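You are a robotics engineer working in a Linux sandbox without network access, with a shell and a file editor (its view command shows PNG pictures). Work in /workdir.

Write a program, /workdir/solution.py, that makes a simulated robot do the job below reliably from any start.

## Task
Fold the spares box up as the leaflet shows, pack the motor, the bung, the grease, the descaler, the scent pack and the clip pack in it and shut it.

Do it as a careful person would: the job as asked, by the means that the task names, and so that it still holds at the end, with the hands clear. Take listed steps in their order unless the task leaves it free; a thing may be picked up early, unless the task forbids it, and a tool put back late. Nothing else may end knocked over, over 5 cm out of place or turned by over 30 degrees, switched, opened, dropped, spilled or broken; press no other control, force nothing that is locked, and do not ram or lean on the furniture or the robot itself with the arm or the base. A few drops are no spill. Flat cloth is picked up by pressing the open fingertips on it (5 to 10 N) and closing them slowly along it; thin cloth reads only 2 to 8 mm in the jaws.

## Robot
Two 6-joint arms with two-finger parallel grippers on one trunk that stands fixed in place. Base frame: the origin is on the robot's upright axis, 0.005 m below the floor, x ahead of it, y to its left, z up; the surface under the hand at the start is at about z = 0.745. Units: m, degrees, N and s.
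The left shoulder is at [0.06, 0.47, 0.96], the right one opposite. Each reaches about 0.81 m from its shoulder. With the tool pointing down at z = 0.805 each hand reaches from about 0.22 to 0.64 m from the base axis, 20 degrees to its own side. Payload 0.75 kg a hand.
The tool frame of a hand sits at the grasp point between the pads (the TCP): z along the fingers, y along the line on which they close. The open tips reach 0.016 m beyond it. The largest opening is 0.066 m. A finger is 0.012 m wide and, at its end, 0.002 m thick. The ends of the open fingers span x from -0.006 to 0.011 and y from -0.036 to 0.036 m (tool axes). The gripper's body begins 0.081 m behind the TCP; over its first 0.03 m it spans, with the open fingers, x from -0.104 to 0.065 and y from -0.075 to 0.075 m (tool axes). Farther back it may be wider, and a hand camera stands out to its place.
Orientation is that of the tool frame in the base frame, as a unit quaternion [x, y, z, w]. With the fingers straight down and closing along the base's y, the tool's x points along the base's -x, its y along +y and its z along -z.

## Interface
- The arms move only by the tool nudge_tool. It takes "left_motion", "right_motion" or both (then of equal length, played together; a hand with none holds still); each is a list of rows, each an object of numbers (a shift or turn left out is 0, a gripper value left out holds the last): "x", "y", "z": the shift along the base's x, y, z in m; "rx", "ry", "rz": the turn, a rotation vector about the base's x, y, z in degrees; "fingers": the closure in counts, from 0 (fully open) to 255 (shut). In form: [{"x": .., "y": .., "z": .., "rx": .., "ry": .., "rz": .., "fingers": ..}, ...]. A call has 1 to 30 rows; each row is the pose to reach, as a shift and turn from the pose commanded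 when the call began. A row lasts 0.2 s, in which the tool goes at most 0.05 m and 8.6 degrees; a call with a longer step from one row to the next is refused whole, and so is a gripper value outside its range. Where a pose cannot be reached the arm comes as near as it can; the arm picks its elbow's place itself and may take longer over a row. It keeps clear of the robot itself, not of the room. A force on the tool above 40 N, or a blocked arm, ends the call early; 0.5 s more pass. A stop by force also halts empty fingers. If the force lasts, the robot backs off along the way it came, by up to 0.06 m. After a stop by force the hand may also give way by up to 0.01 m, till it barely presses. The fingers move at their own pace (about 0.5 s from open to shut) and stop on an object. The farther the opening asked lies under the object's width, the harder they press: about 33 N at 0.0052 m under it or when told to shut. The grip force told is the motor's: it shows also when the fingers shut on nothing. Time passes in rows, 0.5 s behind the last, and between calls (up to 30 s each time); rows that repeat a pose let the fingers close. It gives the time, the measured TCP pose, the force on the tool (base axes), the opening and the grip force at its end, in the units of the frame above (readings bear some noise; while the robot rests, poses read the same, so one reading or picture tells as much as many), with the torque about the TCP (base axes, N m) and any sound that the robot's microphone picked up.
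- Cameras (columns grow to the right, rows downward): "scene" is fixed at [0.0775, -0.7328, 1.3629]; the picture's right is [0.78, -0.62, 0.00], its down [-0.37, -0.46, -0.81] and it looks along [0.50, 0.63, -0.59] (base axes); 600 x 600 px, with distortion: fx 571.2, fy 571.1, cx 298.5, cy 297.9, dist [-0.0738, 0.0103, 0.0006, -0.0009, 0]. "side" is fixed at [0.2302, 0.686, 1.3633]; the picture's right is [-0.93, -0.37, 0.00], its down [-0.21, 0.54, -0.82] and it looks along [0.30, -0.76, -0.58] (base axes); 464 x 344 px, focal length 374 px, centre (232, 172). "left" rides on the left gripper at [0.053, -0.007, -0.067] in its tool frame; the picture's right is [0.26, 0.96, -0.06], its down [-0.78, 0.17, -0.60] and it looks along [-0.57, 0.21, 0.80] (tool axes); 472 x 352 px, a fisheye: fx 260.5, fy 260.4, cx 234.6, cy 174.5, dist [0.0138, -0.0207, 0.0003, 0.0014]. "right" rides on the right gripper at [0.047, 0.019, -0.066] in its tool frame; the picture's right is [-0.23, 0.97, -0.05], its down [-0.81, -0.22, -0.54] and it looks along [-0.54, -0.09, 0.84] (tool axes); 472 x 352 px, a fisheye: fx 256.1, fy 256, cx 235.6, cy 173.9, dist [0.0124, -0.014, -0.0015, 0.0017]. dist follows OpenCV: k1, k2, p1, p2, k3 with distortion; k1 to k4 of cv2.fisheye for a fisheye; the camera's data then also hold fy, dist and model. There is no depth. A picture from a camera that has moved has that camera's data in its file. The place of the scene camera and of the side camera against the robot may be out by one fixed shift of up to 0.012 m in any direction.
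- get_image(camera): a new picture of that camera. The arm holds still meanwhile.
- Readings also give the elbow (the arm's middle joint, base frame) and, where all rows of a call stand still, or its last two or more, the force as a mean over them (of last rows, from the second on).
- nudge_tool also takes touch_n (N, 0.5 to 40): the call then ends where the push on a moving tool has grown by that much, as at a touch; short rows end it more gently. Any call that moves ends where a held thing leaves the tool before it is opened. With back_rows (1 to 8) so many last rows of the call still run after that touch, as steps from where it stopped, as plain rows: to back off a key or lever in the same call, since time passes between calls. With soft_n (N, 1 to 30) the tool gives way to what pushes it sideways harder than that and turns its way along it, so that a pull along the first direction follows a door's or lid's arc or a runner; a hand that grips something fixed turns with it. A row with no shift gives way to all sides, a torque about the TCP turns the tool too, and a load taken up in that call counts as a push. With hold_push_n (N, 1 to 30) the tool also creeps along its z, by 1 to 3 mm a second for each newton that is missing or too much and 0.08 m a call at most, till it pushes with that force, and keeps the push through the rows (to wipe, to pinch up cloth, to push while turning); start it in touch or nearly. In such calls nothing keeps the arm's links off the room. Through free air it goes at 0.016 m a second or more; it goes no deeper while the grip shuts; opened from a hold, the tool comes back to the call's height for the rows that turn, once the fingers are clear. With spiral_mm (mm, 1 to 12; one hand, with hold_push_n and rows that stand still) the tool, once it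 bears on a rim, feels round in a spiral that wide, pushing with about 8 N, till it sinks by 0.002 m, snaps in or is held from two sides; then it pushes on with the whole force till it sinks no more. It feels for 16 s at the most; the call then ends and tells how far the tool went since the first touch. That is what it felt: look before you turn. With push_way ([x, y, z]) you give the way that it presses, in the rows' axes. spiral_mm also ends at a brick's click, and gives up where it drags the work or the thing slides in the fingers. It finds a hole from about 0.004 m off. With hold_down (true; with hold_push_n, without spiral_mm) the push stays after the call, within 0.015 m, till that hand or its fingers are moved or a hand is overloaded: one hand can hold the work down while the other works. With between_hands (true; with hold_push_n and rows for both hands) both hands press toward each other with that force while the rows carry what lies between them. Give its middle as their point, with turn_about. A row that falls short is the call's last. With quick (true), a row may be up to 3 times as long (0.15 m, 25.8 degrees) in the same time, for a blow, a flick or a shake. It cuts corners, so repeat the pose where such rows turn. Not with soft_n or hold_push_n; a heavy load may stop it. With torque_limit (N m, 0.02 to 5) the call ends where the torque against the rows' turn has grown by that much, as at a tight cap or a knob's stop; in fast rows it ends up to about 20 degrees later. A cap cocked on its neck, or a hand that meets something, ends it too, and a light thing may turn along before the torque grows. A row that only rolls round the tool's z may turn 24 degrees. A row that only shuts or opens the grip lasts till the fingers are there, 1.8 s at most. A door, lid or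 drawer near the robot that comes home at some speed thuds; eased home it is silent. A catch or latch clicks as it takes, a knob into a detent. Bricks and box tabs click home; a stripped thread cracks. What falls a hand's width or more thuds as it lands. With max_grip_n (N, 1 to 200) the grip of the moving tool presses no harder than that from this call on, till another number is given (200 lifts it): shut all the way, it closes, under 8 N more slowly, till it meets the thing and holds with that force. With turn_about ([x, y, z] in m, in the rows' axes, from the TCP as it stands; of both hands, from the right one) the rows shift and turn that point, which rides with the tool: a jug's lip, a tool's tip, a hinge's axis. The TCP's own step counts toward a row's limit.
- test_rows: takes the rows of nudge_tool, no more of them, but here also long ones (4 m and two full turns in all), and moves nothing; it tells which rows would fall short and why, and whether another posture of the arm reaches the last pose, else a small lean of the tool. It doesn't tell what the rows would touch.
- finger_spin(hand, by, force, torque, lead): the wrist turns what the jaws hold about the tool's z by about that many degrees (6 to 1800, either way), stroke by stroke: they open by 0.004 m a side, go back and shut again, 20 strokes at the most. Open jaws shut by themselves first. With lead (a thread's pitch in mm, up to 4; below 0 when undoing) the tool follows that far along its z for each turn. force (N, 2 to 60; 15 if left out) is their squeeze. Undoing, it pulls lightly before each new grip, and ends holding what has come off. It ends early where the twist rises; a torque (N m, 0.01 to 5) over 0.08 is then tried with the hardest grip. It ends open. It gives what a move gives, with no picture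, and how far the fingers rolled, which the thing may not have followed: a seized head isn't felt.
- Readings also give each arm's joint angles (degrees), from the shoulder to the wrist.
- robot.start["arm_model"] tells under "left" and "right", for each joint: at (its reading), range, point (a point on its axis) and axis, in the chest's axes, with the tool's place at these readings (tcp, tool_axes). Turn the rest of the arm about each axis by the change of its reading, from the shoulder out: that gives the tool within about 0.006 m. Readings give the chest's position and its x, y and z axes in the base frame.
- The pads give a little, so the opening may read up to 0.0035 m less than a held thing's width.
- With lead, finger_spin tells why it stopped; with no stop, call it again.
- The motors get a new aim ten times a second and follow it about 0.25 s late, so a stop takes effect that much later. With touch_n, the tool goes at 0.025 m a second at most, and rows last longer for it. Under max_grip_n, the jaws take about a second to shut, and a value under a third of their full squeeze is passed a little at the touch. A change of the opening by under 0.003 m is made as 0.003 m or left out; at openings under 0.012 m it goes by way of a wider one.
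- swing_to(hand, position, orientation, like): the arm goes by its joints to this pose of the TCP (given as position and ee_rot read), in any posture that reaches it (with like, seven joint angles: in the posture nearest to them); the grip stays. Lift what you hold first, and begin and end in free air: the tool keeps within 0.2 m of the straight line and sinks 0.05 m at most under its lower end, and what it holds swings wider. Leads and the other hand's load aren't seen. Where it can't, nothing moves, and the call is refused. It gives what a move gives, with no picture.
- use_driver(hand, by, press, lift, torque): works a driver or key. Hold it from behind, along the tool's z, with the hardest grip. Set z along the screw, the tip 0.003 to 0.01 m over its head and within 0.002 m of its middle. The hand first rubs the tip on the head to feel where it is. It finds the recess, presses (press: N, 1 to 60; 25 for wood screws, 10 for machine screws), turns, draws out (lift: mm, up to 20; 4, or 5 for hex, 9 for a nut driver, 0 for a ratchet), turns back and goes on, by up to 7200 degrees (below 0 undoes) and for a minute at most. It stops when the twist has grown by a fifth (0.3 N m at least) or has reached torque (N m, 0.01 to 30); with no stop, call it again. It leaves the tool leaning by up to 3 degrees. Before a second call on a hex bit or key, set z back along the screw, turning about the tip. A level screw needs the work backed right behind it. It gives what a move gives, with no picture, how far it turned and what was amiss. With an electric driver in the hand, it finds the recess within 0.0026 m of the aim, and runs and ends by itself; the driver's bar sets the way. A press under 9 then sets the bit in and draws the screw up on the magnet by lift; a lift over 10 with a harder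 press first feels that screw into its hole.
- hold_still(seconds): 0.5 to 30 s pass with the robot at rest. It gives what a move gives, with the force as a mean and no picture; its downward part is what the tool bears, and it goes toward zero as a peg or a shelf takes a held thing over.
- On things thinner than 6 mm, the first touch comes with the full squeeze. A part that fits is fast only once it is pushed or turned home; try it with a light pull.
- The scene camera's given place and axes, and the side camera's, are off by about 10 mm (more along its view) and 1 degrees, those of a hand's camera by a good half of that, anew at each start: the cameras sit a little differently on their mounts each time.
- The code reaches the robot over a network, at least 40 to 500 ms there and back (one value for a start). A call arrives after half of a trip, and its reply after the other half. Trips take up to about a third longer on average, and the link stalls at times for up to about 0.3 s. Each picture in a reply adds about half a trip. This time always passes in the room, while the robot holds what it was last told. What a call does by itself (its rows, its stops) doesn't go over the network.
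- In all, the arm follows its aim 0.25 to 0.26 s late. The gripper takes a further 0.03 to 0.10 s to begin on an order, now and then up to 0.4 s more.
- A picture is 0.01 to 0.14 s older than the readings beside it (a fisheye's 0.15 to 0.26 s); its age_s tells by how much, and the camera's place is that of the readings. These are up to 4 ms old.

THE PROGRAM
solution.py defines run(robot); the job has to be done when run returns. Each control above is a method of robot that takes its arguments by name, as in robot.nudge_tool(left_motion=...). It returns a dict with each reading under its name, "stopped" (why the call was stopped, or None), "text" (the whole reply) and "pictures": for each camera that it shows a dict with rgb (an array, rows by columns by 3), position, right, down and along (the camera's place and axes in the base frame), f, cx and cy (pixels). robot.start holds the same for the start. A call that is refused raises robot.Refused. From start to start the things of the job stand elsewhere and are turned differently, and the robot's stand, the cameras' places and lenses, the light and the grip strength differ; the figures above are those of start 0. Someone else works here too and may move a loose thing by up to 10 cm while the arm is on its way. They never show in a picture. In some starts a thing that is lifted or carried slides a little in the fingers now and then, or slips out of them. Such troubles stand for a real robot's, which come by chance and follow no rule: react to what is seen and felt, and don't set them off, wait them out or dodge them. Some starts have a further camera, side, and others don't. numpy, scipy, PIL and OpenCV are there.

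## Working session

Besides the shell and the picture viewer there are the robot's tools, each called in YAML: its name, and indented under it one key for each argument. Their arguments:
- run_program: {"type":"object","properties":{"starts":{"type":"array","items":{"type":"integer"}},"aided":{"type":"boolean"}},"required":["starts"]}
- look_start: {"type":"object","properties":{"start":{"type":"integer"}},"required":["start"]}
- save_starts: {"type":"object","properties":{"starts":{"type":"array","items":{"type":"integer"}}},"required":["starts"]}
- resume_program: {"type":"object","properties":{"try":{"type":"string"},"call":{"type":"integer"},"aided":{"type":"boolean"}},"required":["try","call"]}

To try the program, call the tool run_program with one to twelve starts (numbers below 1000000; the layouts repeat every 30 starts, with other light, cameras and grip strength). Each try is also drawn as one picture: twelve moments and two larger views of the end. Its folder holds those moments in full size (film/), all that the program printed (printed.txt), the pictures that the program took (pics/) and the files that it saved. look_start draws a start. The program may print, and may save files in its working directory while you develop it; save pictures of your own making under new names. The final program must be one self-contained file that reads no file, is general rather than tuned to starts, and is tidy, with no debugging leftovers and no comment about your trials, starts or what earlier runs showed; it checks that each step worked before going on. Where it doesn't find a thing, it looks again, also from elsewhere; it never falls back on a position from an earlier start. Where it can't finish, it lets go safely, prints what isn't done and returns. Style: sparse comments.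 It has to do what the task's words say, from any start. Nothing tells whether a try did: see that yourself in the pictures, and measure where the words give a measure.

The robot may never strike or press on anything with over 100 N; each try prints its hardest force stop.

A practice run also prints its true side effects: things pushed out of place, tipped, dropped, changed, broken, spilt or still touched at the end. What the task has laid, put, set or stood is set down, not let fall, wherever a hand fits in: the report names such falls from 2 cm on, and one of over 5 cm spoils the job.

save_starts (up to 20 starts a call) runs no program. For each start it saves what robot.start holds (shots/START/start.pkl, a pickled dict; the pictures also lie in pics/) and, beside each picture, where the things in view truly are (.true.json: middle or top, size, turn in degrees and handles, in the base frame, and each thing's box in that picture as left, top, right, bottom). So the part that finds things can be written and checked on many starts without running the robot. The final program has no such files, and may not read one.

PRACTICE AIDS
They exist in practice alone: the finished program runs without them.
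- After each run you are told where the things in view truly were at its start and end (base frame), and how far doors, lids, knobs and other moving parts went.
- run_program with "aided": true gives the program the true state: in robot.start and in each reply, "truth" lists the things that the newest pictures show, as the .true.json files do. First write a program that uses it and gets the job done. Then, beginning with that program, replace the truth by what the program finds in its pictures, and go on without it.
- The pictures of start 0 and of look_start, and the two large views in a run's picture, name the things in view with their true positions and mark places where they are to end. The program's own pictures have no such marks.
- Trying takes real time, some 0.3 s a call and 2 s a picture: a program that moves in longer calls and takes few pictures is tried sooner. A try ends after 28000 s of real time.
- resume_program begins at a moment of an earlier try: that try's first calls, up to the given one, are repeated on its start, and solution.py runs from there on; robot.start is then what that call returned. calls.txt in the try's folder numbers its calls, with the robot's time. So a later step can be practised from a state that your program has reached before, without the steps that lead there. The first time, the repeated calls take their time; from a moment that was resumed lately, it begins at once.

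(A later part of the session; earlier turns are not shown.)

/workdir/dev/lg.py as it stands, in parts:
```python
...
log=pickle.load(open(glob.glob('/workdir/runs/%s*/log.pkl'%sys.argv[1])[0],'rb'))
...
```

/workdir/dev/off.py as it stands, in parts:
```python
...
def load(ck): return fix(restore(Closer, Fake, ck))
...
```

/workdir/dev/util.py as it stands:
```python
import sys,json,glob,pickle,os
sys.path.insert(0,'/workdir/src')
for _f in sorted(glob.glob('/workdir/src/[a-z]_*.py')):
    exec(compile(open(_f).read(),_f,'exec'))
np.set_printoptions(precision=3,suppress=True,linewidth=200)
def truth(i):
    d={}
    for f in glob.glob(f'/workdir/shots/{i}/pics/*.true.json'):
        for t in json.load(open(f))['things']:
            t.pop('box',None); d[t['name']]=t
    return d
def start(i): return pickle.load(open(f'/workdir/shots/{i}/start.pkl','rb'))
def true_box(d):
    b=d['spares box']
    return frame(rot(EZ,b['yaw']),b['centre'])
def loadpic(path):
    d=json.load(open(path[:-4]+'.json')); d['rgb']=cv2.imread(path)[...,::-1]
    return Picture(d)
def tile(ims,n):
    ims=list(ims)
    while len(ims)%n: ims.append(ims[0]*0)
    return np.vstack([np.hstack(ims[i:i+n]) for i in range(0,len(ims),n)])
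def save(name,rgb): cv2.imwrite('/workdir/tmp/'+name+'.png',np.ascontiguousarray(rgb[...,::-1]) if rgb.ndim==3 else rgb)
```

```bash
cd /workdir && cat src/i_strokes.py src/k_pack.py src/l_lid.py
```

```text
CREASE_MOMENT = 0.75


def lowest(R, corners):
    """For each orientation, the corner that lies lowest."""
    heights = R[..., 2, :] @ corners.T
    weights = np.exp((heights.min(-1, keepdims=True) - heights) / (0.5 * MM))
    return weights @ corners / weights.sum(-1, keepdims=True)


def placed(R, tool_points, places):
    return frame(R, places - (R @ tool_points[..., None])[..., 0])


def pairs(R, options):
    """Every orientation with every option."""
    options = np.asarray(options, float)
    return np.repeat(R, len(options), 0), np.tile(options, (len(R),) + (1,) * (options.ndim - 1))


def extent(crease, names):
    """Low and high corner of flat panels in the frame of a crease."""
    points = np.vstack([np.insert(PANELS[name][3], 2, 0, 1) for name in names])
    points = apply(inv(CREASES[crease]), points)
    return points.min(0), points.max(0)


def moment(name):
    low, high = extent(name, [name])
    return CREASE_MOMENT * (high[2] - low[2])


def sprung_back(angle):
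    return float(np.clip(0.7 * (angle - 15), 0, 0.55 * angle))


class Stroke:
    """A planned path of one hand."""

    def __init__(self, arm, poses, opening, score, **more):
        self.arm, self.poses, self.opening, self.score = arm, poses, opening, score
        self.route = arm.solve(poses, arm.solve(poses[len(poses) // 2])[0])[0]
        self.balls = arm_balls(arm, self.route, opening)
        self.__dict__.update(more)


class Folder(Surveyor):
    """Holding the card down, prying panels off the table and bending them."""

    def standing(self, arm):
        return arm_balls(arm, arm.q, arm.opening)

    def begin(self, stroke, exact=False):
        self.travel(stroke.arm, stroke.poses[0], stroke.opening, exact, stroke.route[0])

    def plan_hold(self, arm, spots, strokes=()):
        """Fingertips on one of the spots of the bottom, clear of the other hand's strokes."""
        spots = np.insert(np.array(spots, float), 2, HALF_CARD, 1) * MM
        R = self.reachable(arm, apply(self.scene.box, spots.mean(0)))
        R, spots = pairs(R[R[:, 2, 2] < -0.6], spots)
        down = placed(R, lowest(R, finger_edges(0, 0)[0]), apply(self.scene.box, spots))
        merit = R[:, 2, 2] - 8 * np.linalg.norm(spots - spots[0], axis=1)
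        states = [{}] + [state for stroke in strokes for state in stroke.states[::-2]]
        avoid = (np.vstack([s.balls[0] for s in strokes]), strokes[0].balls[1]) if strokes else None
        i, score = self.choose(arm, np.stack([frame(None, EZ * 0.015) @ down] + [down] * len(states), 1), merit, 0,
                               [{}] + states, ("table", "bottom"), 0, avoid)
        return i is not None and Stroke(arm, np.array([frame(None, EZ * 0.015) @ down[i], down[i]]), 0, score)

    def hold(self, stroke, force):
        self.let_go()
        self.begin(stroke)
        self.follow(stroke.arm, stroke.poses[1:], step=0.006, rest=0)
        self.lean(stroke.arm, -EZ * force, 0.3)
        self.brace = stroke.arm, stroke.arm.told

    def let_go(self):
        if self.brace:
            arm, self.brace = self.brace[0], None
            self.follow(arm, [arm.tool(), frame(None, EZ * 0.015) @ arm.tool()], rest=0)

    def plan_pry(self, arm, name, rim, spots, angle, avoid=None):
        """One finger presses on the cut edge of the flat panel rim and carries it round the crease."""
        H, length = self.scene.crease(name), extent(name, [rim])[1][0] - 3.1 * MM * (rim == "inner")
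        angles = np.linspace(0, angle, 4)
        ring = turned(2, np.radians(angles)) @ [length, -MM, 0]
        steps = np.vstack([[length + 7 * MM, 12 * MM, 0], [length + 7 * MM, -HALF_CARD * MM, 0], ring])
        states = [{name: a} for a in [0, 0, *angles]]
        options = self.reachable(arm, apply(H, [length, 0, np.mean(spots) * MM]))
        best = None
        for finger in (-1, 1):
            corners, _ = finger_edges(finger, MAX_OPENING)
            face = options @ unit([0, -finger, -0.087]) @ H[:3, :3]
            R, along = pairs(options[(face[:, 0] < -0.7) & (face[:, 1] > 0.1) & (face[:, 1] < 0.55)], spots)
            face = R @ unit([0, -finger, -0.087]) @ H[:3, :3]
            tips = lowest(R, corners[::2])
            places = apply(H, steps + along[:, None, None] * EZ * MM)
            paths = placed(R[:, None], tips[:, None], places)
            edges = (R @ finger_edges(finger, 0)[1][::2].T).transpose(0, 2, 1) @ H[:3, :3]
            ahead = -((R @ (corners[::2].sum(0) - 2 * tips)[..., None])[..., 0] @ H[:3, 0])
            merit = (-6 * (face[:, 1] - 0.27) ** 2 - 3 * face[:, 2] ** 2 - 0.005 * abs(along - spots[0])
                     - 8 * np.maximum(0, 0.1 - edges[..., 0].min(1)) - np.maximum(0, ahead / MM))
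            i, score = self.choose(arm, paths, merit, MAX_OPENING, states, ("table", *PANELS), finger, avoid,
                                   best.score if best else -np.inf)
            if i is not None:
                best = Stroke(arm, paths[i], MAX_OPENING, score, name=name, states=states, tip=tips[i], angle=angle,
                              length=length)
        return best

    def pry(self, stroke, thrust):
        """True if the panel came along."""
        arm, H = stroke.arm, self.scene.crease(stroke.name)
        out = H[:3, 0]
        self.begin(stroke, exact=True)
        self.follow(arm, [frame(None, -EZ * MM) @ stroke.poses[1]], step=0.005, rest=0)
        self.lean(arm, -3 * EZ)
        level = frame(None, EZ * (apply(arm.tool(), stroke.tip) - apply(stroke.poses[2], stroke.tip)))
        self.follow(arm, [level @ stroke.poses[2]] * 2, [-3 * EZ - 1.5 * out, -3 * EZ - 0.7 * thrust * out], step=0.003, rest=0)
        self.lean(arm, -2 * EZ - thrust * out)
        start = apply(arm.tool(), stroke.tip)
        if (start - apply(stroke.poses[2], stroke.tip)) @ out < -0.02:
            return False
        turns = H[:3, :3] @ turned(2, np.radians(np.r_[1, 2, 4, 7, np.linspace(10, stroke.angle, 6)]))
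        places = start + stroke.length * (turns[:, :, 0] - out)
        forces = turns[:, :, 1] * moment(stroke.name) / stroke.length
        forces[:4] -= np.outer([3, 2, 1, 0.5], EZ)
        forces -= turns[:, :, 0] * thrust * (1 + 0.7 * turns[:, 2:, 0])
        poses = placed(stroke.poses[2, :3, :3], stroke.tip, places)
        self.follow(arm, poses, forces, step=stroke.length / 14)
        worked = np.linalg.norm(apply(arm.tool(), stroke.tip) - places[-1]) < 0.015
        print("pry", stroke.name, (apply(arm.tool(), stroke.tip) - places[-1]) @ turns[-1] / MM,
              (start - apply(stroke.poses[2], stroke.tip)) @ H[:3, :3] / MM)
        self.follow(arm, [poses[-2], poses[-3], frame(None, turns[-3, :, 0] * 0.012) @ poses[-3]],
                    [forces[-2] / 2, 0 * EZ, 0 * EZ])
        self.scene.angles[stroke.name] = sprung_back(stroke.angle)
        return worked

    def plan_wedge(self, arm, ear, angle, avoid=None):
        """One finger slides in under a raised ear as far as the side wall, and lifts that."""
        name = PANELS[ear][0]
        H = self.scene.crease(name)
        end = extent(name, [ear])
        end = np.sign(end[0][2]) * np.sort(np.abs([end[0][2], end[1][2]]))
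        inward, floor = -np.sign(end[0]) * EZ, 0.5 * MM
        angles = np.linspace(0, angle, 4)
        under = np.array([40 * MM, floor, end[0]]) + inward * 4 * MM
        before = np.array([30 * MM, floor, end[1]]) - inward * 10 * MM
        steps = np.vstack([before + EY * 0.012, before, turned(2, np.radians(angles)) @ under])
        states = [{name: a} for a in [0, 0, *angles]]
        options = self.reachable(arm, apply(H, under))
        best = None
        for finger in (-1, 1):
            face = options @ unit([0, -finger, -0.087]) @ H[:3, :3]
            way = options[:, :, 2] @ H[:3, :3]
            usable = (face[:, 1] > 0.7) & (way @ inward > 0.55)
            R, face, way = options[usable], face[usable], way[usable]
            corners = finger_edges(finger, MAX_OPENING)[0]
            tips = corners.mean(0) + R[:, 2] * (R[:, 2] @ (corners - corners.mean(0)).T).min(1)[:, None]
            paths = placed(R[:, None], tips[:, None], apply(H, steps))
            merit = 4 * (face[:, 1] - 1) - 3 * way[:, 0] ** 2
            i, score = self.choose(arm, paths, merit, MAX_OPENING, states, ("table", *PANELS), finger, avoid,
                                   best.score if best else -np.inf)
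            if i is not None:
                best = Stroke(arm, paths[i], MAX_OPENING, score, name=name, states=states, tip=tips[i], angle=angle,
                              normals=(H[:3, :3] @ turned(2, np.radians(angles)))[:, :, 1])
        return best

    def wedge(self, stroke):
        arm = stroke.arm
        self.begin(stroke, exact=True)
        self.follow(arm, stroke.poses[1:3], step=0.005, rest=0)
        self.follow(arm, stroke.poses[3:], stroke.normals[1:] * moment(stroke.name) / 0.036, step=0.004)
        print("wedge", (apply(arm.tool(), stroke.tip) - apply(stroke.poses[-1], stroke.tip)) / MM)
        out = frame(None, (stroke.poses[1] - stroke.poses[2])[:3, 3])
        self.follow(arm, [stroke.poses[-2], stroke.poses[-3], out @ stroke.poses[-3]])
        self.scene.angles[stroke.name] = sprung_back(stroke.angle)

    def plan_pinch(self, arm, name, panels, spots, angles, opening, avoid=None):
        """The jaws take a panel by its faces at a spot (radius, place along the crease) and turn it."""
        lean = np.radians(np.arange(-75, 76, 5))
        grips = np.array([aim([-np.cos(a), 0, np.sin(a)], [s * np.sin(a), 0, s * np.cos(a)]) for a in lean for s in (-1, 1)])
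        grips, at = pairs(grips, np.insert(np.array(spots, float) * MM, 1, 0, 1))
        turns = self.scene.crease(name) @ frame(turned(2, np.radians([angles[0], angles[0], *angles])))
        paths = turns @ frame(grips, at)[:, None]
        paths[:, 0] = paths[:, 0] @ frame(None, -0.04 * EZ)
        states = [{}, {}] + [{name: a} for a in angles]
        merit = -0.5 * grips[:, 2, 2] ** 2 - 10 * np.linalg.norm(at - at[0], axis=1)
        i, score = self.choose(arm, paths, merit, [opening] * 2 + [3 * MM] * len(angles), states, panels, 0, avoid)
        return i is not None and Stroke(arm, paths[i], opening, score, name=name, states=states, angles=angles)

    def plan_sweep(self, arm, name, panels, spots, angle, avoid=None, lead=12 * MM, fingers=(0, -1, 1)):
        """A finger pushes on the outer face of panels, at a spot (radius, place along the crease)."""
        H, (low, high) = self.scene.crease(name), extent(name, panels)
        spots = np.array(spots, float) * MM
        start = self.scene.angles[name]
        angles = np.r_[start, start, np.linspace(start, angle, max(3, int((angle - start) / 22) + 2))]
        frames = H @ frame(turned(2, np.radians(angles)))
        states = [{name: a} for a in angles]
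        options = self.reachable(arm, apply(frames[len(angles) // 2 + 1], np.insert(spots.mean(0), 1, 0)))
        if abs(H[2, 2]) > 0.7:
            options = options[abs(options[:, :, 2] @ H[:3, 2]) > 0.8]
        best = None
        for finger in fingers:
            opening = MAX_OPENING * abs(finger)
            corners, edges = finger_edges(finger, opening)
            R, at = pairs(options, spots)
            local = frames[:, :3, :3].transpose(0, 2, 1) @ R[:, None]
            ends = (corners - corners.mean(0)) @ local.transpose(0, 1, 3, 2) + np.insert(at, 1, 0, 1)[:, None, None]
            ways = edges @ local.transpose(0, 1, 3, 2)
            runs = ((np.where(ways > 0, high, low) - ends) / (ways + 1e-9))[..., ::2].min(-1).clip(0, 0.07)
            back = (ends[..., 1] + np.maximum(ways[..., 1], 0) * runs).max(-1)
            slant = (back - ends[..., 1].max(-1)) / np.minimum(high[::2] - at, at - low[::2] + [1, 0]).min(1)[:, None]
            places = np.stack(np.broadcast_arrays(at[:, :1], -back - HALF_CARD * MM, at[:, 1:]), -1)
            places[:, :2, 1] -= lead
            places = np.einsum("kij,nkj->nki", frames[:, :3, :3], places) + H[:3, 3]
            floor = self.scene.table + 2 * MM - (R[:, 2] @ (corners - corners.mean(0)).T).min(1)
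            cramped = np.maximum(0, floor - places[:, 1, 2]) / lead
            places[:, :2, 2] += cramped[:, None] * lead
            places[:, 0] += unit(frames[0, :3, 0] * [1, 1, 0]) * 0.018 if frames[0, 2, 1] > 0.6 else -R[:, :, 2] * 0.02
            paths = placed(R[:, None], corners.mean(0), places)
            merit = np.where(cramped < 0.9, -0.6 * slant[:, 2] ** 2 - 0.6 * slant[:, -1] ** 2 - 3 * abs(H[2, 2]) * (slant[:, 2:5] ** 2).mean(1) - cramped ** 2, -np.inf)
            i, score = self.choose(arm, paths, merit - 0.1 * abs(finger), opening, states, ("table", *panels), finger,
                                   avoid, best.score if best else -np.inf)
            if i is not None:
                best = Stroke(arm, paths[i], opening, score, name=name, states=states, tip=corners.mean(0),
                              angles=angles, radius=at[i, 0], normals=frames[:, :3, 1], finger=finger, slant=slant[i])
        return best

    def sweep(self, stroke, dwell=0, rest=None):
        """Bend, let the crease set, and ease off; gives the angle that was reached."""
        arm, angles = stroke.arm, stroke.angles
        forces = stroke.normals * moment(stroke.name) / stroke.radius * np.clip((angles - angles[0]) / 25, 0, 1)[:, None]
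        self.begin(stroke)
        self.follow(arm, stroke.poses[1:], forces[1:], step=0.007)
        for _ in range(3):
            short = (apply(stroke.poses[-1], stroke.tip) - apply(arm.tool(), stroke.tip)) @ stroke.normals[-1]
            reached = angles[-1] - np.degrees(short / stroke.radius)
            print("sweep", stroke.name, round(reached), arm.push)
            if reached > angles[-1] - 3:
                break
            self.follow(arm, stroke.poses[-1:], arm.push + stroke.normals[-1] * min(1, short / 0.006))
        if dwell:
            self.wait(dwell)
        self.scene.angles[stroke.name] = reached
        return reached

    def ease_off(self, stroke):
        rest = sprung_back(self.scene.angles[stroke.name])
        last = max(2, int(np.searchsorted(stroke.angles, rest)) - 1)
        away = frame(None, -stroke.normals[last] * 0.004 - stroke.poses[last, :3, 2] * 0.015) @ stroke.poses[last]
        self.follow(stroke.arm, [*stroke.poses[-2:last - 1:-1], away])
        self.scene.angles[stroke.name] = rest
CELLS = [(x * MM, y * MM) for x in (0, -51, 51) for y in (-27, 40)]
PAD = np.array([3, 0, 9]) * MM
GENTLE_GRIP = 10


class Packer(Folder):
    """Picks the loose things up and sets them down."""

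    def grips(self, arm, thing, rough):
        """Tool poses in the thing's frame with which the arm can take it, and their merits."""
        yaws = np.arange(0, 360, 15)
        if not thing.rounded:
            yaws = np.add.outer([0, 180], [0, -12, 12, -24, 24] if rough else [0]).ravel()
            yaws = np.r_[yaws, [90, 270] * bool(thing.size[0] < (0.057 if rough else 0.05))]
        R = pointing(*np.transpose([(yaw, tilt, roll) for yaw in yaws for tilt in range(0, 66, 8) for roll in (0, 180)]))
        R = np.concatenate([R @ turned(0, np.radians(lean)) for lean in [0, -8, 8] + [-16, 16, -24, 24] * rough])
        grips = placed(R, PAD, EZ * max(thing.size[2] - 9 * MM, (17 if thing.name == "bung" else 11) * MM))
        grips = grips[posture_margin(*arm.solve(thing.pose @ grips)) > 0]
        askew = 0 if thing.rounded else np.minimum(2, 3 * abs(grips[:, 0, 1]))
        return grips, -0.5 * (1 + grips[:, 2, 2]) - 4 * abs(grips[:, 2, 1]) - askew

    def plan_carry(self, arm, thing, places, merits, rough=False):
        """A grip on the thing and the best of the places to set it down."""
        grips, quality = self.grips(arm, thing, rough)
        g, k = np.indices((len(grips), len(places))).reshape(2, -1)
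        wide, ajar = MAX_OPENING, thing.size[1] + 3 * MM
        take, leave = thing.pose @ grips[g], np.array(places)[k] @ grips[g]
        paths = np.stack([take @ frame(None, -0.045 * EZ), take, leave, frame(None, 0.06 * EZ) @ leave], 1)
        merit = np.array(merits)[k] + quality[g]
        self.scene.things.remove(thing)
        i, score = self.choose(arm, paths, merit, [wide, wide, ajar, ajar], None, ("table", "bottom"), 0,
                               self.standing(self.other(arm)))
        self.scene.things.append(thing)
        return i is not None and Stroke(arm, paths[i], wide, score, thing=thing, place=k[i], grip=grips[g[i]])

    def carry(self, stroke):
        arm, thing = stroke.arm, stroke.thing
        _, take, leave, above = stroke.poses
        self.begin(stroke, exact=True)
        self.follow(arm, [take])
        self.fingers(arm, 0, max_grip_n=GENTLE_GRIP)
        self.scene.things.remove(thing)
        arm.load = thing.balls()
        arm.load[:, :3] = apply(inv(stroke.grip), arm.load[:, :3])
        self.follow(arm, [frame(None, 0.035 * EZ) @ take], step=0.015)
        print("holding", thing.name, arm.opening / MM, thing.size / MM)
        self.travel(arm, above, exact=True, near=stroke.route[-1])
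        self.follow(arm, [frame(None, 0.01 * EZ) @ leave, frame(None, 0.004 * EZ) @ leave, leave], step=0.014)
        self.fingers(arm, min(MAX_OPENING, arm.opening + 7 * MM))
        arm.load, thing.pose = NO_LOAD, leave @ inv(stroke.grip)
        self.scene.things.append(thing)
        self.follow(arm, [above], step=0.015)

    def plan_packing(self, thing):
        free = [cell for cell in CELLS if cell not in [t.cell for t in self.scene.things]]
        options = [(cell, yaw) for cell in free for yaw in range(-90, 270, 15 if thing.rounded else 180)]
        places = [self.scene.box @ frame(rot(EZ, yaw), [*cell, HALF_CARD * MM]) for cell, yaw in options]
        merits = [-0.6 * bool(cell[0]) for cell, _ in options]
        strokes = [s for s in (self.plan_carry(arm, thing, places, merits) for arm in self.arms.values()) if s]
        best = max(strokes, key=lambda s: s.score, default=None)
        if best:
            best.cell = options[best.place][0]
        return best

    def plan_staging(self, thing):
        """Bring a thing to a free place in easy reach."""
        arm = self.arms["left" if thing.pose[1, 3] > 0 else "right"]
        spots = np.array([(x, SIDE[arm.hand] * y, self.scene.table) for x in np.arange(0.36, 0.6, 0.02)
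                          for y in np.arange(0.24, 0.56, 0.02)])
        room = self.scene.gaps(spots + EZ * 0.01, np.zeros(len(spots)), ignored=("table", thing))
        merits = 20 * np.minimum(room, 0.08) - 3 * abs(np.linalg.norm((spots - arm.shoulder)[:, :2], axis=1) - 0.45)
        spot = spots[np.argmax(merits - np.linalg.norm(spots - thing.pose[:3, 3], axis=1))]
        turns = np.arange(0, 360, 15)
        places = frame(turned(2, np.radians(bearing(arm, spot) + turns)), spot)
        return self.plan_carry(arm, thing, places, -abs(np.sin(np.radians(turns))), rough=not thing.rounded)
LID = ["back", "lid", "flap", ("wing", 1), ("wing", -1)]


def leaning(leans):
    """Tool orientations in a panel's frame with the jaws on its faces, leaning along its crease."""
    return np.array([aim([-np.cos(a), 0, np.sin(a)], [s * np.sin(a), 0, s * np.cos(a)])
                     for a in np.radians(leans) for s in (-1, 1)])


class Closer(Packer):
    """Bends the lid's wings and flap and shuts the lid."""

    def plan_turn(self, arm, name, spots, angle):
        """The jaws take a flap of the raised lid at a spot (radius, place along the crease) and turn it."""
        start, back = self.scene.angles[name], self.scene.angles["back"]
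        grips, at = pairs(leaning(range(-85, 86, 5)), np.insert(np.array(spots, float) * MM, 1, 0, 1))
        best = None
        for short, sink in ((s, k) for s in (0, 10, 20, 30) for k in (0, 0.5, 0.9)):
            states = [{name: start + t * (angle - short - start), "back": back * (1 - sink * t * t)}
                      for t in (0, *np.linspace(0, 1, 7))]
            turns = np.array([self.scene.crease(name, s) @ frame(rot(EZ, s[name])) for s in states])
            paths = turns @ placed(grips, TIP, at)[:, None]
            paths[:, 0] = paths[:, 0] @ frame(None, -0.04 * EZ)
            merit = -0.5 * grips[:, 2, 2] ** 2 - 3 * np.linalg.norm(at - at[0], axis=1) - short / 25 - sink / 10
            i, score = self.choose(arm, paths, merit, [0.036] * 2 + [3 * MM] * 6, states, [name], 0,
                                   self.standing(self.other(arm)), best.score if best else -np.inf)
            if i is not None:
                best = Stroke(arm, paths[i], 0.036, score, name=name, states=states)
        return best

    def turn(self, stroke):
        arm, angles = stroke.arm, [state[stroke.name] for state in stroke.states]
        self.begin(stroke)
        self.follow(arm, stroke.poses[1:2])
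        self.fingers(arm, 0, max_grip_n=200)
        self.follow(arm, stroke.poses[2:], turn=5, rest=6)
        self.probe("turned")
        rest = self.scene.angles[stroke.name] = sprung_back(angles[-1] - 8)
        last = int(np.argmin(abs(np.array(angles) - rest)))
        self.follow(arm, stroke.poses[-2:last - 1:-1])
        self.fingers(arm, 0.02)
        self.follow(arm, [frame(None, EZ * 0.03) @ stroke.poses[last] @ frame(None, -0.04 * EZ)])

    def plan_jaws(self, arm, frames, spots, openings, states, touched, **more):
        """Fingertips either side of each frame's origin, the hand out along its x, at one of the spots along its z."""
        grips, along = pairs(leaning(range(-50, 51, 5)), spots)
        tips = lowest(grips[:, [1, 2, 0]], finger_edges(0, 0)[0])
        paths = frames @ placed(grips, tips, along[:, None] * EZ * MM)[:, None]
        i, score = self.choose(arm, paths, -grips[:, 2, 2] ** 2 - 0.005 * abs(along - spots[0]), openings, states,
                               touched, 0, self.standing(self.other(arm)))
        return i is not None and Stroke(arm, paths[i], openings[0], score, states=states, openings=np.array(openings),
                                        tip=tips[i], **more)

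    def plan_crimp(self, arm, name, spots):
        """One fingertip pins the lid to the table, and the other finger draws the wing over toward it."""
        rest, back = self.scene.angles[name], self.scene.angles["back"]
        length = extent(name, [name])[1][0]
        foot = max(-0.036, length * np.cos(np.radians(rest)) + 8 * MM - MAX_OPENING)
        keys = [(back, rest, 90, 0.055), (back, rest, 90, 0), (back / 2, rest, 90, 0), (0, rest, 90, 0),
                (0, max(rest, 80), 102, 0), (0, 100, 116, 0), (0, 122, 125, 0), (0, 155, 125, 0)]
        frames, openings, states = [], [], []
        for raised, bend, hand, height in keys:
            across, pin = -rot(EZ, hand)[:, 1], np.array([foot, height + 2.5 * MM, 0])
            span = (rot(EZ, bend) @ [length, -HALF_CARD * MM, 0] - pin) @ across
            openings.append(MAX_OPENING if hand == 90 else np.clip(span, 0.011, MAX_OPENING))
            states.append({"back": raised, "lid": self.scene.angles["lid"] * bool(raised), name: bend})
            frames.append(self.scene.crease(name, states[-1]) @ frame(rot(EZ, hand), pin + across * openings[-1] / 2))
        return self.plan_jaws(arm, np.array(frames), spots, openings, states, ("table", "lid", name), name=name)

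    def crimp(self, stroke):
        arm, poses, openings = stroke.arm, stroke.poses, stroke.openings
        self.begin(stroke)
        self.follow(arm, poses[1:4], np.outer([0, -0.5, -2], EZ), rest=0)
        self.lean(arm, -16 * EZ, 0.5)
        self.follow(arm, poses[4:7], -16 * EZ, step=0.004, turn=3, opening=openings[4:7], rest=0)
        self.follow(arm, poses[7:], -16 * EZ, step=0.002, opening=openings[7:], rest=15)
        self.probe("flat")
        self.follow(arm, [*poses[6:2:-1], frame(None, 0.06 * EZ) @ poses[3]], np.outer([-12, -10, -6, 0, 0], EZ),
                    opening=[*openings[6:2:-1], MAX_OPENING])
        self.scene.angles.update({stroke.name: 90, "back": 0, "lid": 0})

    def plan_raise(self, arm):
        """The jaws take a wing and lift the lid by it."""
        best = None
        for name, angle in ((("wing", s), a) for a in (85, 75, 65, 55) for s in (-1, 1)):
            states = [{"back": a} for a in (0, *np.linspace(0, angle, 7))]
            grips, at = pairs(leaning(range(-85, 86, 5)), [np.array([28, 0, -name[1] * y]) * MM for y in (225, 205, 190)])
            turns = np.array([self.scene.crease(name, s) for s in states]) @ frame(rot(EZ, self.scene.angles[name]))
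            paths = turns @ placed(grips, TIP, at)[:, None]
            paths[:, 0] = frame(None, 0.035 * EZ) @ paths[:, 0]
            i, score = self.choose(arm, paths, (angle - 85) / 25 - 0.5 * grips[:, 2, 2] ** 2, [0.024] * 2 + [3 * MM] * 6, states, [name], 0,
                                   self.standing(self.other(arm)), best.score if best else -np.inf)
            if i is not None:
                best = Stroke(arm, paths[i], 0.024, score, name=name, states=states)
        return best

    def plan_lowering(self, arm):
        """The lower finger lifts the lid, the upper one takes over, and the lower one ends behind the back wall."""
        keys = [(10, 0, 172, 32, -1), (0.7, 0, 150, 32, -1), (0.7, 0, 138, 32, -1), (25, 0, 130, 30, -1),
                (55, 5, 130, 25, -1), (90, 14, 130, 4, -1), (90, 14, 68, 4, -1), (90, 14, 64, 14, -1), (90, 14, 124, 25, 1),
                (90, 16, 50, 42, 1), (90, 40, 50, 44, 1), (90, 66, 52, 0, 1), (90, 73, 53, 0, 1), (90, 81, 54, 0, 1)]
        states = [{}] * 3 + [{"back": key[0], "lid": key[1]} for key in keys[3:]]
        H, frames = self.scene.crease("back"), []
        for raised, lid, radius, hand, finger in keys:
            tip = (rot(EZ, raised) @ [51, 0, 0] + rot(EZ, raised + lid) @ [radius, -2, 0]) * MM
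            R = rot(EZ, hand or np.degrees(np.arcsin((2.5 * MM - tip[0]) / MAX_OPENING)))
            frames.append(H @ frame(R, tip - finger * R[:, 1] * MAX_OPENING / 2))
        return self.plan_jaws(arm, np.array(frames), [0], [MAX_OPENING] * len(keys), states, LID + ["table"])

    def plan_tuck(self, arm):
        """The shut fingertips push the lid's flap in behind the front wall."""
        rest = self.scene.angles["flap"]
        keys = [(66, rest, 22), (66, rest, 2), (66, (rest + 108) / 2, 2), (66, 108, 2), (72, 108, 2), (78, 106, 2)]
        states = [{"back": 90, "lid": lid, "flap": flap} for lid, flap, _ in keys]
        places = [apply(self.scene.crease("flap", s), rot(EZ, flap) @ [24, -off, 0] * MM) for s, (_, flap, off) in zip(states, keys)]
        frames = frame(self.scene.crease("back")[:3, :3] @ rot(EZ, 142), np.array(places))
        return self.plan_jaws(arm, frames, [0], [0] * len(keys), states, LID + ["rim", "inner", "front"])
```

```bash
cd /workdir && for f in harness tools roll close e24 off; do echo "#### $f"; cat dev/$f.py; done; cat dev/lg.py dev/build.sh; tail -12 runs/050_start21/printed.txt; python3 -c "
import pickle
L=pickle.load(open('/workdir/runs/050_start21/log.pkl','rb'))
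print(type(L[-1]), L[-1] if not isinstance(L[-1],dict) else L[-1].keys())" | cut -c1-3000
```

```text
#### harness
import pickle as _pk, time as _time, traceback as _tb


class Logged:
    def __init__(self, robot):
        self._r = robot; self.start = robot.start; self.Refused = robot.Refused
        self.log = [('start', {}, self._strip(robot.start))]; self.truth = {}; self.n = 0
        self._note(robot.start)

    def _strip(self, r):
        r = dict(r); r['pictures'] = {c: {k: v for k, v in p.items() if k != 'rgb'} for c, p in r.get('pictures', {}).items()}
        return r

    def _note(self, r):
        if r.get('pictures'):
            self.fresh = {t['name'].replace('spares box ', ''): t for t in r.get('truth') or []}
            self.truth.update(self.fresh)

    def __getattr__(self, name):
        f = getattr(self._r, name)
        def g(**kw):
            self.n += 1
            try:
                r = f(**kw)
            except self.Refused as e:
                self.log.append((name, kw, {'refused': str(e)})); print('REFUSED', self.n, name, e); raise
            self.log.append((name, kw, self._strip(r))); self._note(r)
            return r
        return g


def run(robot):
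    r = Logged(robot); t = _time.time()
    np.set_printoptions(precision=1, suppress=True, linewidth=200)
    try:
        experiment(r)
    except Exception:
        print(_tb.format_exc())
    finally:
        _pk.dump(r.log, open('log.pkl', 'wb'))
        print('real time', round(_time.time() - t))


import sys as _sys, types as _types


def _register():
    m = _sys.modules.setdefault('devstate', _types.ModuleType('devstate'))
    for k, v in list(globals().items()):
        if isinstance(v, type) and v.__module__ in (__name__, 'devstate'):
            v.__module__ = 'devstate'; setattr(m, k, v)


def checkpoint(job, name, quiet=False):
    _register()
    robot = job.robot
    _pk.dump(({k: v for k, v in job.__dict__.items() if k not in ('robot', 'reply')}, robot.base + robot.n), open(f'ck_{name}.pkl', 'wb'))
    if not quiet: print('CHECKPOINT', name, 'call', robot.base + robot.n)


def restore(cls, robot, path):
    _register()
    job = cls.__new__(cls)
    state, robot.base = _pk.load(open('/workdir/runs/' + path, 'rb'))
    job.__dict__.update(state); job.robot = robot; job.reply = robot.start
    return job


Logged.base = 0


def truth_line(job, cams=('scene',), tag=''):
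    seen = {}
    for c in cams:
        job.robot.get_image(camera=c); seen.update(job.robot.fresh)
    b = seen.get('spares box')
    B = job.scene.box
    short = lambda k: ''.join(w[0].upper() if i < len(k.split()) - 1 else w for i, w in enumerate(k.split()))
    print(tag, '#%d' % (job.robot.base + job.robot.n), 'box', b and ((np.array(b['centre']) - B[:3, 3]) * 1000, round(b['yaw'] - np.degrees(np.arctan2(B[1, 0], B[0, 0]))), b['tilt']).__repr__().replace('array', '').replace(' ', ''),
          ' '.join('%s=%.0f' % (short(k), t['now']) for k, t in sorted(seen.items()) if 'now' in t and abs(t['now']) > 0.5 and not (abs(t['now'] - 90) < 2.1 and 'lid' not in k and 'back wall' not in k and getattr(job, 'terse', 0))))
    return seen


def sync_truth(job, seen, offset=(-0.4, 5.6, 1.4)):
    """Aided only: set the scene from the truth."""
    b = seen.get('spares box')
    if b:
        job.scene.box = frame(rot(EZ, b['yaw'] - 0.7), np.array(b['centre']) - np.array(offset) * MM)
    names = {'front wall': 'front', 'wall top': 'rim', 'inner wall': 'inner', 'back wall': 'back', 'lid': 'lid', 'lid flap': 'flap'}
    for w, s in (('left', -1), ('right', 1)):
        names.update({w + ' side': ('side', s), w + ' front ear': ('front ear', s), w + ' back ear': ('back ear', s), w + ' lid wing': ('wing', s)})
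    for k, t in seen.items():
        if k in names: job.scene.angles[names[k]] = t['now']
#### tools
def describe(job, s):
    if not s: print('   NO PLAN'); return s
    R = job.scene.box[:3, :3].T @ s.poses[-1][:3, :3]; z = R[:, 2]
    az, tilt = np.degrees(np.arctan2(z[1], z[0])), np.degrees(np.arccos(-z[2]))
    r = pointing(az, tilt, 0).T @ R
    print('   plan', s.arm.hand, getattr(s, 'name', 'hold'), 'az %.0f tilt %.0f roll %.0f open %.0f score %.2f' % (az, tilt, np.degrees(np.arctan2(r[1, 0], r[0, 0])), s.opening / MM, s.score),
          apply(inv(job.scene.box) @ s.poses[-1], getattr(s, 'tip', TIP)) / MM, np.degrees(s.route[-1]).round(), getattr(s, 'slant', np.zeros(3))[[2, -1]])
    return s


def where(job, arm, tip=TIP):
    return apply(inv(job.scene.box) @ arm.tool(), tip) / MM


def show(job, tag, cams=('side', 'right')):
    sync_truth(job, truth_line(job, cams, tag))
    checkpoint(job, job.robot.base + job.robot.n, True)


def fix(job):
    for arm in job.arms.values():
        arm.push = getattr(arm, 'push', np.zeros(3))
        arm.load = getattr(arm, 'load', NO_LOAD)
    job.scene.things = getattr(job.scene, 'things', [])
    job.brace = getattr(job, 'brace', None)
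    job.scene.angles = {**dict.fromkeys(PANELS, 0.0), **job.scene.angles}
    return job, job.arms['left'], job.arms['right']


def true_things(job, seen, offset=(-0.4, 5.6, 1.4)):
    for k, t in seen.items():
        if k in ('motor', 'bung', 'grease', 'descaler', 'scent pack', 'clip pack'):
            p = np.array(t['centre']) - np.array(offset) * MM; p[2] = max(job.scene.table, p[2] - t['size'][2] / 2)
            old = [x for x in job.scene.things if x.name == k]
            if old: old[0].pose = frame(rot(EZ, t['yaw'] - 0.7), p)
            else: job.scene.things.append(Thing(k, frame(rot(EZ, t['yaw'] - 0.7), p), t['size'], k in ('motor', 'bung', 'grease')))


def see(job, tag, cams=('scene', 'side'), sync=True):
    seen = truth_line(job, cams, tag)
    if sync: sync_truth(job, seen); true_things(job, seen)
    checkpoint(job, job.robot.base + job.robot.n, True)


Rig.probe = lambda job, tag: see(job, '  ' + tag + ' %.0f' % (job.arms['left'].opening / MM), ('left',), False)
#### roll
def plan_roll(job, arm, x=0, avoid=None):
    H = job.scene.crease('front'); a0 = job.scene.angles['front']
    way = lambda a: turned(2, np.radians(a))
    # front, rim, inner, contact radius, hand tilt, opening
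    keys = [(a0 - 12, 0, 0, 36, 40, 60), (a0, 0, 0, 36, 38, 60), (70, 0, 0, 36, 33, 60), (90, 0, 0, 36, 28, 60), (90, 20, 10, 36, 25, 60), (90, 48, 12, 36, 22, 60), (90, 72, 18, 36, 18, 56),
            (90, 72, 40, 36, 8, 47), (90, 75, 60, 36, 0, 38), (90, 85, 65, 36, 0, 29), (90, 85, 80, 37, 0, 20), (90, 80, 95, 38, 0, 13), (90, 90, 90, 39, 0, 9)]
    best = None
    for side in (-1, 1):
        poses = []
        for a, r, i, d, t, w in keys:
            tip = (way(a) @ [51, 0, 0] + way(a + r) @ [6.6, 0, 0] + way(a + r + i) @ [d, -1.6 - 2 * (r + i < 100), 0] + [0, 0, -x]) * MM
            z, c = way(-90 - t)[:, 0], way(180 - t)[:, 0]
            poses.append(H @ frame(aim(z, side * EZ), tip - c * w / 2 * MM - z * 16 * MM))
        states = [{'front': max(a, a0), 'rim': r, 'inner': i} for a, r, i, *_ in keys]
        w = np.array([k[5] for k in keys]) * MM
        i, score = job.choose(arm, np.array([poses]), np.zeros(1), w, states, ('front', 'rim', 'inner', ('front ear', 1), ('front ear', -1)), 0, avoid)
        if i is not None and (not best or score > best.score):
            F = [H[:3, :3] @ (way(a + min(r + i, 85))[:, 1] * (0 if a <= a0 else 1.8 if r == 0 else 3.4)) for a, r, i, *_ in keys]
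            best = Stroke(arm, np.array(poses), w[0], score, name='roll', states=states, openings=w, forces=np.array(F), keys=keys)
    return best


def sounds(job):
    print([(i, l) for i, (n, kw, r) in enumerate(job.robot.log) for l in r.get('text', '').splitlines() if 'sound' in l or 'click' in l or 'stop' in l])


def roll(job, st, stops=(3, 5, 6, 7, 9, 10), k0=0):
    if not k0:
        job.begin(st); k0 = 1
    for k in stops:
        job.follow(st.arm, st.poses[k0:k + 1], st.forces[k0:k + 1], step=0.004, opening=st.openings[k0:k + 1]); k0 = k + 1
        show(job, str(st.keys[k]) + str((st.arm.tool() - st.poses[k])[:3, 3] / MM) + ' %.1f %.0fN' % (st.arm.opening / MM, job.reply.get(st.arm.hand + '_gripper_force', 0)), (st.arm.hand,))
    job.follow(st.arm, st.poses[-1:], st.forces[-1:], step=0.002, opening=0, rest=4)
    show(job, 'shut %.1f' % (st.arm.opening / MM), (st.arm.hand,))
    job.follow(st.arm, st.poses[-1:], opening=0.03, rest=3)
    job.follow(st.arm, [frame(None, EZ * 0.06) @ st.poses[-1]])
    show(job, 'free')
    sounds(job)


def plan_rim_press(job, arm, xs, avoid=None):
    B = job.scene.box
    spots = np.array([(x, -75, 53.6) for x in xs]) * MM
    R = job.reachable(arm, apply(B, spots.mean(0)))
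    R, spots = pairs(R[(R[:, 2, 2] < -0.6) & (abs(R[:, 2, 0]) < 0.25) & (abs(R[:, :, 0] @ B[:3, 1]) > 0.7)], spots)
    down = placed(R, np.array([3, 0, 16]) * MM, apply(B, spots))
    merit = R[:, 2, 2] - 8 * R[:, 2, 0] ** 2 + abs(R[:, :, 0] @ B[:3, 1])
    paths = np.stack([frame(None, EZ * 0.015) @ down, down], 1)
    i, score = job.choose(arm, paths, merit, 0, None, tuple(PANELS), 0, avoid)
    return i is not None and Stroke(arm, paths[i], 0, score, states=[{}])


def astride(job, x, rim, inner, depth, lean):
    """Pose and opening with the inner fingertip on the inner wall and the outer finger on the wall's top corner."""
    way = lambda a: turned(2, np.radians(a))
    tip = way(90) @ [51, 0, 0] + way(90 + rim) @ [6.6, 0, 0] + way(90 + rim + inner) @ [depth, -1.6, 0] + [0, 0, -x]
    z, c = way(-90 + lean)[:, 0], way(180 + lean)[:, 0]
    w = (tip - way(90) @ [51, -1.6, 0]) @ c
    return job.scene.crease('front') @ frame(aim(z, EZ), (tip - c * w / 2 - z * 16) * MM), w * MM


def plan_flank(job, arm, xs, avoid=None):
    B = job.scene.box
    spots = np.array([(x, -74, 53.6) for x in xs]) * MM
    R = job.reachable(arm, apply(B, spots.mean(0)))
    R, spots = pairs(R[(R[:, 2, 2] > -0.6) & (R[:, 2, 2] < -0.4) & (abs(R[:, 2, 0]) < 0.1) & (R[:, :, 2] @ B[:3, 1] > 0.6)], spots)
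    point = (np.array([3, 0, -2]) - 9 * np.sign(R[:, 2, 1:2]) * EY) * MM
    down = placed(R, point, apply(B, spots))
    paths = np.stack([frame(None, EZ * 0.015) @ down, down], 1)
    i, score = job.choose(arm, paths, R[:, :, 2] @ B[:3, 1], 0, None, tuple(PANELS), 0, avoid)
    return i is not None and Stroke(arm, paths[i], 0, score, states=[{}], tip=point[i])
#### close
def closing(job, L, R):
    low, tuck = describe(job, job.plan_lowering(L)), describe(job, job.plan_tuck(R))
    B = job.scene.box; ahead = B[:3, 1]
    stop = placed(tuck.poses[0, :3, :3], tuck.tip, apply(B, [0, -0.086, 0.035]))
    job.travel(R, frame(None, -ahead * 0.03) @ stop, 0, near=tuck.route[0]); job.follow(R, [stop])
    job.begin(low)
    job.follow(L, low.poses[1:6], step=0.012); job.probe('up')
    job.follow(L, low.poses[6:10], step=0.008); job.probe('slid')
    job.follow(L, low.poses[10:12], -2 * EZ - 2 * ahead, step=0.005); see(job, '62', ('right', 'side'), False)
    job.follow(R, [frame(None, -ahead * 0.03) @ stop, frame(None, -ahead * 0.02) @ tuck.poses[0]], rest=0)
    job.follow(R, tuck.poses[:4], np.outer([0, 0, 4, 5], ahead), step=0.005); see(job, 'pushed', ('right',), False)
    job.together({L: (low.poses[11:], -3 * EZ - 5 * ahead), R: (tuck.poses[3:], 5 * ahead)}, 5); see(job, 'tucked', ('right', 'side'), False)
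    job.follow(R, [frame(None, -ahead * 0.03 + EZ * 0.01) @ tuck.poses[-1]]); see(job, 'off', ('right',), False)
    T = frame(tuck.poses[0, :3, :3], apply(B, [0, -0.05, 0.053]) - tuck.poses[0, :3, :3] @ TIP)
    job.follow(R, [frame(None, -ahead * 0.05 + EZ * 0.05) @ T, frame(None, EZ * 0.05) @ T], rest=0)
    job.follow(R, [T], -4 * EZ, step=0.005); job.lean(R, -7 * EZ); see(job, 'pressed', ('right', 'left'), False)
    job.follow(R, [frame(None, EZ * 0.05) @ T]); job.follow(L, [L.tool() @ frame(None, -0.07 * EZ)])
    see(job, 'free', ('right', 'left', 'side')); sounds(job)
    job.wait(10); see(job, 'later', ('right', 'left'))
#### e24
def experiment(robot):
    job, L, R = fix(restore(Closer, robot, '046_start21/ck_492.pkl'))
    low, tuck = job.plan_lowering(L), job.plan_tuck(R)
    job, L, R = fix(restore(Closer, robot, '049_start21/ck_501.pkl')); job.terse = 1
    B = job.scene.box; ahead = B[:3, 1]; stop = R.tool()
    tl = lambda: str([apply(inv(B) @ R.tool(), tuck.tip) / MM, apply(inv(B) @ L.tool(), [3 * MM, -.033, 16 * MM]) / MM, R.push, L.push]).replace('array', '')
    job.follow(L, low.poses[10:12], -2 * EZ - 1 * ahead, step=0.005); job.reach(L, low.poses[11], -EZ, 6, 0.7 * MM); see(job, '66' + tl(), ('right',), False)
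    job.follow(R, [frame(None, -ahead * 0.035) @ stop, frame(None, -ahead * 0.02) @ tuck.poses[0]], rest=0)
    job.follow(R, tuck.poses[:4], np.outer([0, 0, 2, 2.5], ahead), step=0.005); job.reach(R, tuck.poses[3], ahead, 7); see(job, 'pushed' + tl(), ('right',), False)
    job.together({L: (low.poses[11:], -5 * EZ - 2.5 * ahead), R: (tuck.poses[3:], R.push)}, 5); see(job, 'down' + tl(), ('right',), False)
    job.reach(L, low.poses[-1], -EZ, 12, 0.7 * MM); see(job, 'tucked' + tl(), ('right',), False)
    job.follow(R, [frame(None, -ahead * 0.03 + EZ * 0.01) @ tuck.poses[-1]]); see(job, 'off', ('right',), False)
    T = frame(tuck.poses[0, :3, :3], apply(B, [0, -0.055, 0.053]) - tuck.poses[0, :3, :3] @ TIP)
    job.follow(R, [frame(None, -ahead * 0.05 + EZ * 0.045) @ T, frame(None, EZ * 0.045) @ T], rest=0)
    job.follow(R, [T], -3 * EZ, step=0.005); job.reach(R, T, -EZ, 9); see(job, 'pressed' + tl(), ('right',), False)
    job.follow(R, [frame(None, EZ * 0.06 - ahead * 0.05) @ T]); see(job, 'right off', ('right',), False)
    job.follow(L, [L.tool() @ frame(None, -0.07 * EZ)])
    see(job, 'free', ('right', 'left', 'side')); sounds(job)
    job.wait(10); see(job, 'later', ('right',))
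#### off
exec(open('/workdir/dev/util.py').read())
for _f in ('harness','tools','roll','lid'): exec(open(f'/workdir/dev/{_f}.py').read())
np.set_printoptions(precision=1,suppress=True,linewidth=200)
class Fake: start=start(21); n=0
def load(ck): return fix(restore(Closer, Fake, ck))
_choose=Mover.choose
def explain(self, arm, paths, merit, opening, states=None, touched=(), finger=0, avoid=None, floor=-np.inf):
    r=_choose(self, arm, paths, merit, opening, states, touched, finger, avoid, floor)
    if not len(paths): print('  why: no paths'); return r
    q, spare = arm.solve(paths, arm.solve(paths[:, paths.shape[1] // 2])[0][:, None]); pm=posture_margin(q, spare)
    i=r[0] if r[0] is not None else np.argmax(np.minimum(pm.min(1),0.5)*10+merit)
    print('  why',r,'merit %.1f'%merit[i],'posture',pm[i],np.degrees(q[i,pm[i].argmin()]).round())
    names=['table','stand',*self.scene.blocks,*PANELS,*self.scene.things]
    for k in range(paths.shape[1]):
        b=arm_balls(arm,q[i,k],np.broadcast_to(opening,paths.shape[1])[k])
        g=np.array([self.scene.gaps(*b,states and states[k],touched,finger,[m for m in names if m!=n]) for n in names]+([(ball_gaps(*b,*avoid)-12*MM)*COMFORT/(25*MM)] if avoid else []))/COMFORT
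        a,c=np.unravel_index(g.argmin(),g.shape)
        if g.min()<0.7: print('     step',k,getattr((names+['other arm'])[a],'name',(names+['other arm'])[a]),'ball',c,round(g.min(),2))
    return r
def why(on=True): Mover.choose=explain if on else _choose
exec(open('/workdir/dev/util.py').read())
log=pickle.load(open(glob.glob('/workdir/runs/%s*/log.pkl'%sys.argv[1])[0],'rb'))
a,b=int(sys.argv[2]),int(sys.argv[3])
for i,(name,kw,r) in list(enumerate(log))[a:b]:
    if 'left_position' in r: print(i,*[x for h in ('left','right') for x in ((np.array(r[h+'_position'])*1000).round(1),r[h+'_force'],round(r[h+'_opening']*1000,1))],[l[:80] for l in r['text'].splitlines() if not l.startswith(('left','right','time','chest'))] or '')
#!/bin/bash
cd /workdir
for f in src/[a-z]_*.py; do cat $f; printf '\n\n'; done > solution.py
if [ -n "$1" ]; then cat dev/harness.py "$@" >> solution.py; else python3 - <<'P'
s=open('/workdir/solution.py').read().rstrip()+'\n'; open('/workdir/solution.py','w').write(s)
P
fi
python3 -m py_compile solution.py
    ~~~~~~~~~~^^^
  File "solution.py", line 1629, in experiment
    job.follow(R, [frame(None, -ahead * 0.035) @ stop, frame(None, -ahead * 0.02) @ tuck.poses[0]], rest=0)
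    ~~~~~~~~~~^^^^^^^^^^^^^^^^^^^^^^^^^^^^^^^^^^^^^^^^^^^^^^^^^^^^^^^^^^^^^^^^^^^^^^^^^^^^^^^^^^^^^^^^^^^^^
  File "solution.py", line 483, in follow
    self.send({arm: aims + aims[-1:] * rest}, opening is not None and {arm: np.pad(openings, (0, rest), "edge")})
    ~~~~~~~~~^^^^^^^^^^^^^^^^^^^^^^^^^^^^^^^^^^^^^^^^^^^^^^^^^^^^^^^^^^^^^^^^^^^^^^^^^^^^^^^^^^^^^^^^^^^^^^^^^^^^
  File "solution.py", line 475, in send
    raise Trouble(why)
devstate.Trouble: a move fell short

real time 25
<class 'tuple'> ('nudge_tool', {'right_motion': [{'x': -0.00014604394712453006, 'y': -0.011291903982235008, 'z': 0.008408282640243181, 'rx': 0.457145702069125, 'ry': -1.128946952314234, 'rz': 0.18875840877684089}, {'x': -0.000833985450013397, 'y': -0.02051525807168883, 'z': 0.007457525086782213, 'rx': 0.26777206936734876, 'ry': -1.2156199890754649, 'rz': 0.3513168733532655}, {'x': -0.0011763145380130346, 'y': -0.029405445520838763, 'z': 0.006924628704411906, 'rx': 0.2123647246200894, 'ry': -1.2244701191875118, 'rz': 0.3316030907728895}, {'x': -0.0015203871997518936, 'y': -0.03829356588670571, 'z': 0.006406856432932706, 'rx': 0.15770518490724061, 'ry': -1.2330673874458122, 'rz': 0.3121481168644665}, {'x': 0.0008011552851003856, 'y': -0.032358648570562865, 'z': 0.012814243998315433, 'rx': -0.48441271793632945, 'ry': -6.928769012361932, 'rz': 4.1854529732252095}, {'x': 0.0005984926778260791, 'y': -0.03186991984982834, 'z': 0.01567345525183672, 'rx': -1.4173964549628035, 'ry': -11.696363013083735, 'rz': 7.698782299822139}, {'x': 0.0003799675014604653, 'y': -0.0313970045251564, 'z': 0.018517417704621786, 'rx': -2.355040021172503, 'ry': -16.463412553870036, 'rz': 11.207419300941254}, {'x': -0.004822008483202911, 'y': -0.03377523715337141, 'z': 0.017036531001406785, 'rx': -3.6445919025499696, 'ry':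 -20.36973157750847, 'rz': 14.813600182755302}, {'x': -0.005066736268239669, 'y': -0.033407073027756945, 'z': 0.019752554883769258, 'rx': -4.573506281117445, 'ry': -25.124095337264826, 'rz': 18.338039274266023}, {'x': -0.005319236037193031, 'y': -0.03306317625360025, 'z': 0.022448785173739494, 'rx': -5.507993587100829, 'ry': -29.87764774950906, 'rz': 21.858470658504285}, {'x': -0.005577747615591988, 'y': -0.03274529474204618, 'z': 0.02512467619742509, 'rx': -6.448597852106841, 'ry': -34.62998575686919, 'rz': 25.375180183702426}, {'x': -0.00584057797456089, 'y': -0.03245516417833283, 'z': 0.027779722644080018, 'rx': -7.395894432073655, 'ry': -39.38062863468456, 'rz': 28.888538719053884}, {'x': -0.0061061372268412795, 'y': -0.03219455006282723, 'z': 0.030413381294232655, 'rx': -8.350492964572407, 'ry': -44.12899214434878, 'rz': 32.39902354403297}, {'x': -0.006372981080073559, 'y': -0.031965300616015935, 'z': 0.03302497390362258, 'rx': -9.31303716086355, 'ry': -48.874353756243536, 'rz': 35.90724677467615}, {'x': -0.0066398665490581266, 'y': -0.03176941031801839, 'z': 0.03561356590352294, 'rx': -10.284198296897618, 'ry': -53.615806281625, 'rz': 39.41399344143904}, {'x': -0.006905831527346196, 'y': -0.03160909178027141, 'z': 0.03817781377508089, 'rx': -11.264656912605627, 'ry': -58.352196754031645, 'rz': 42.92027259432866}, {'x': -0.007170314456250437, 'y': -0.03148684892341533, 'z': 0.04071577251807024, 'rx': -12.255063213537419, 'ry': -63.08204730977507, 'rz': 46.427385467211955}, {'x': -0.007344161898272916, 'y': -0.031105222898323653, 'z': 0.04348412414585068, 'rx': -13.190602238399974, 'ry': -67.73313481463097, 'rz': 49.71012277852178}, {'x': -0.00761210812323
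```

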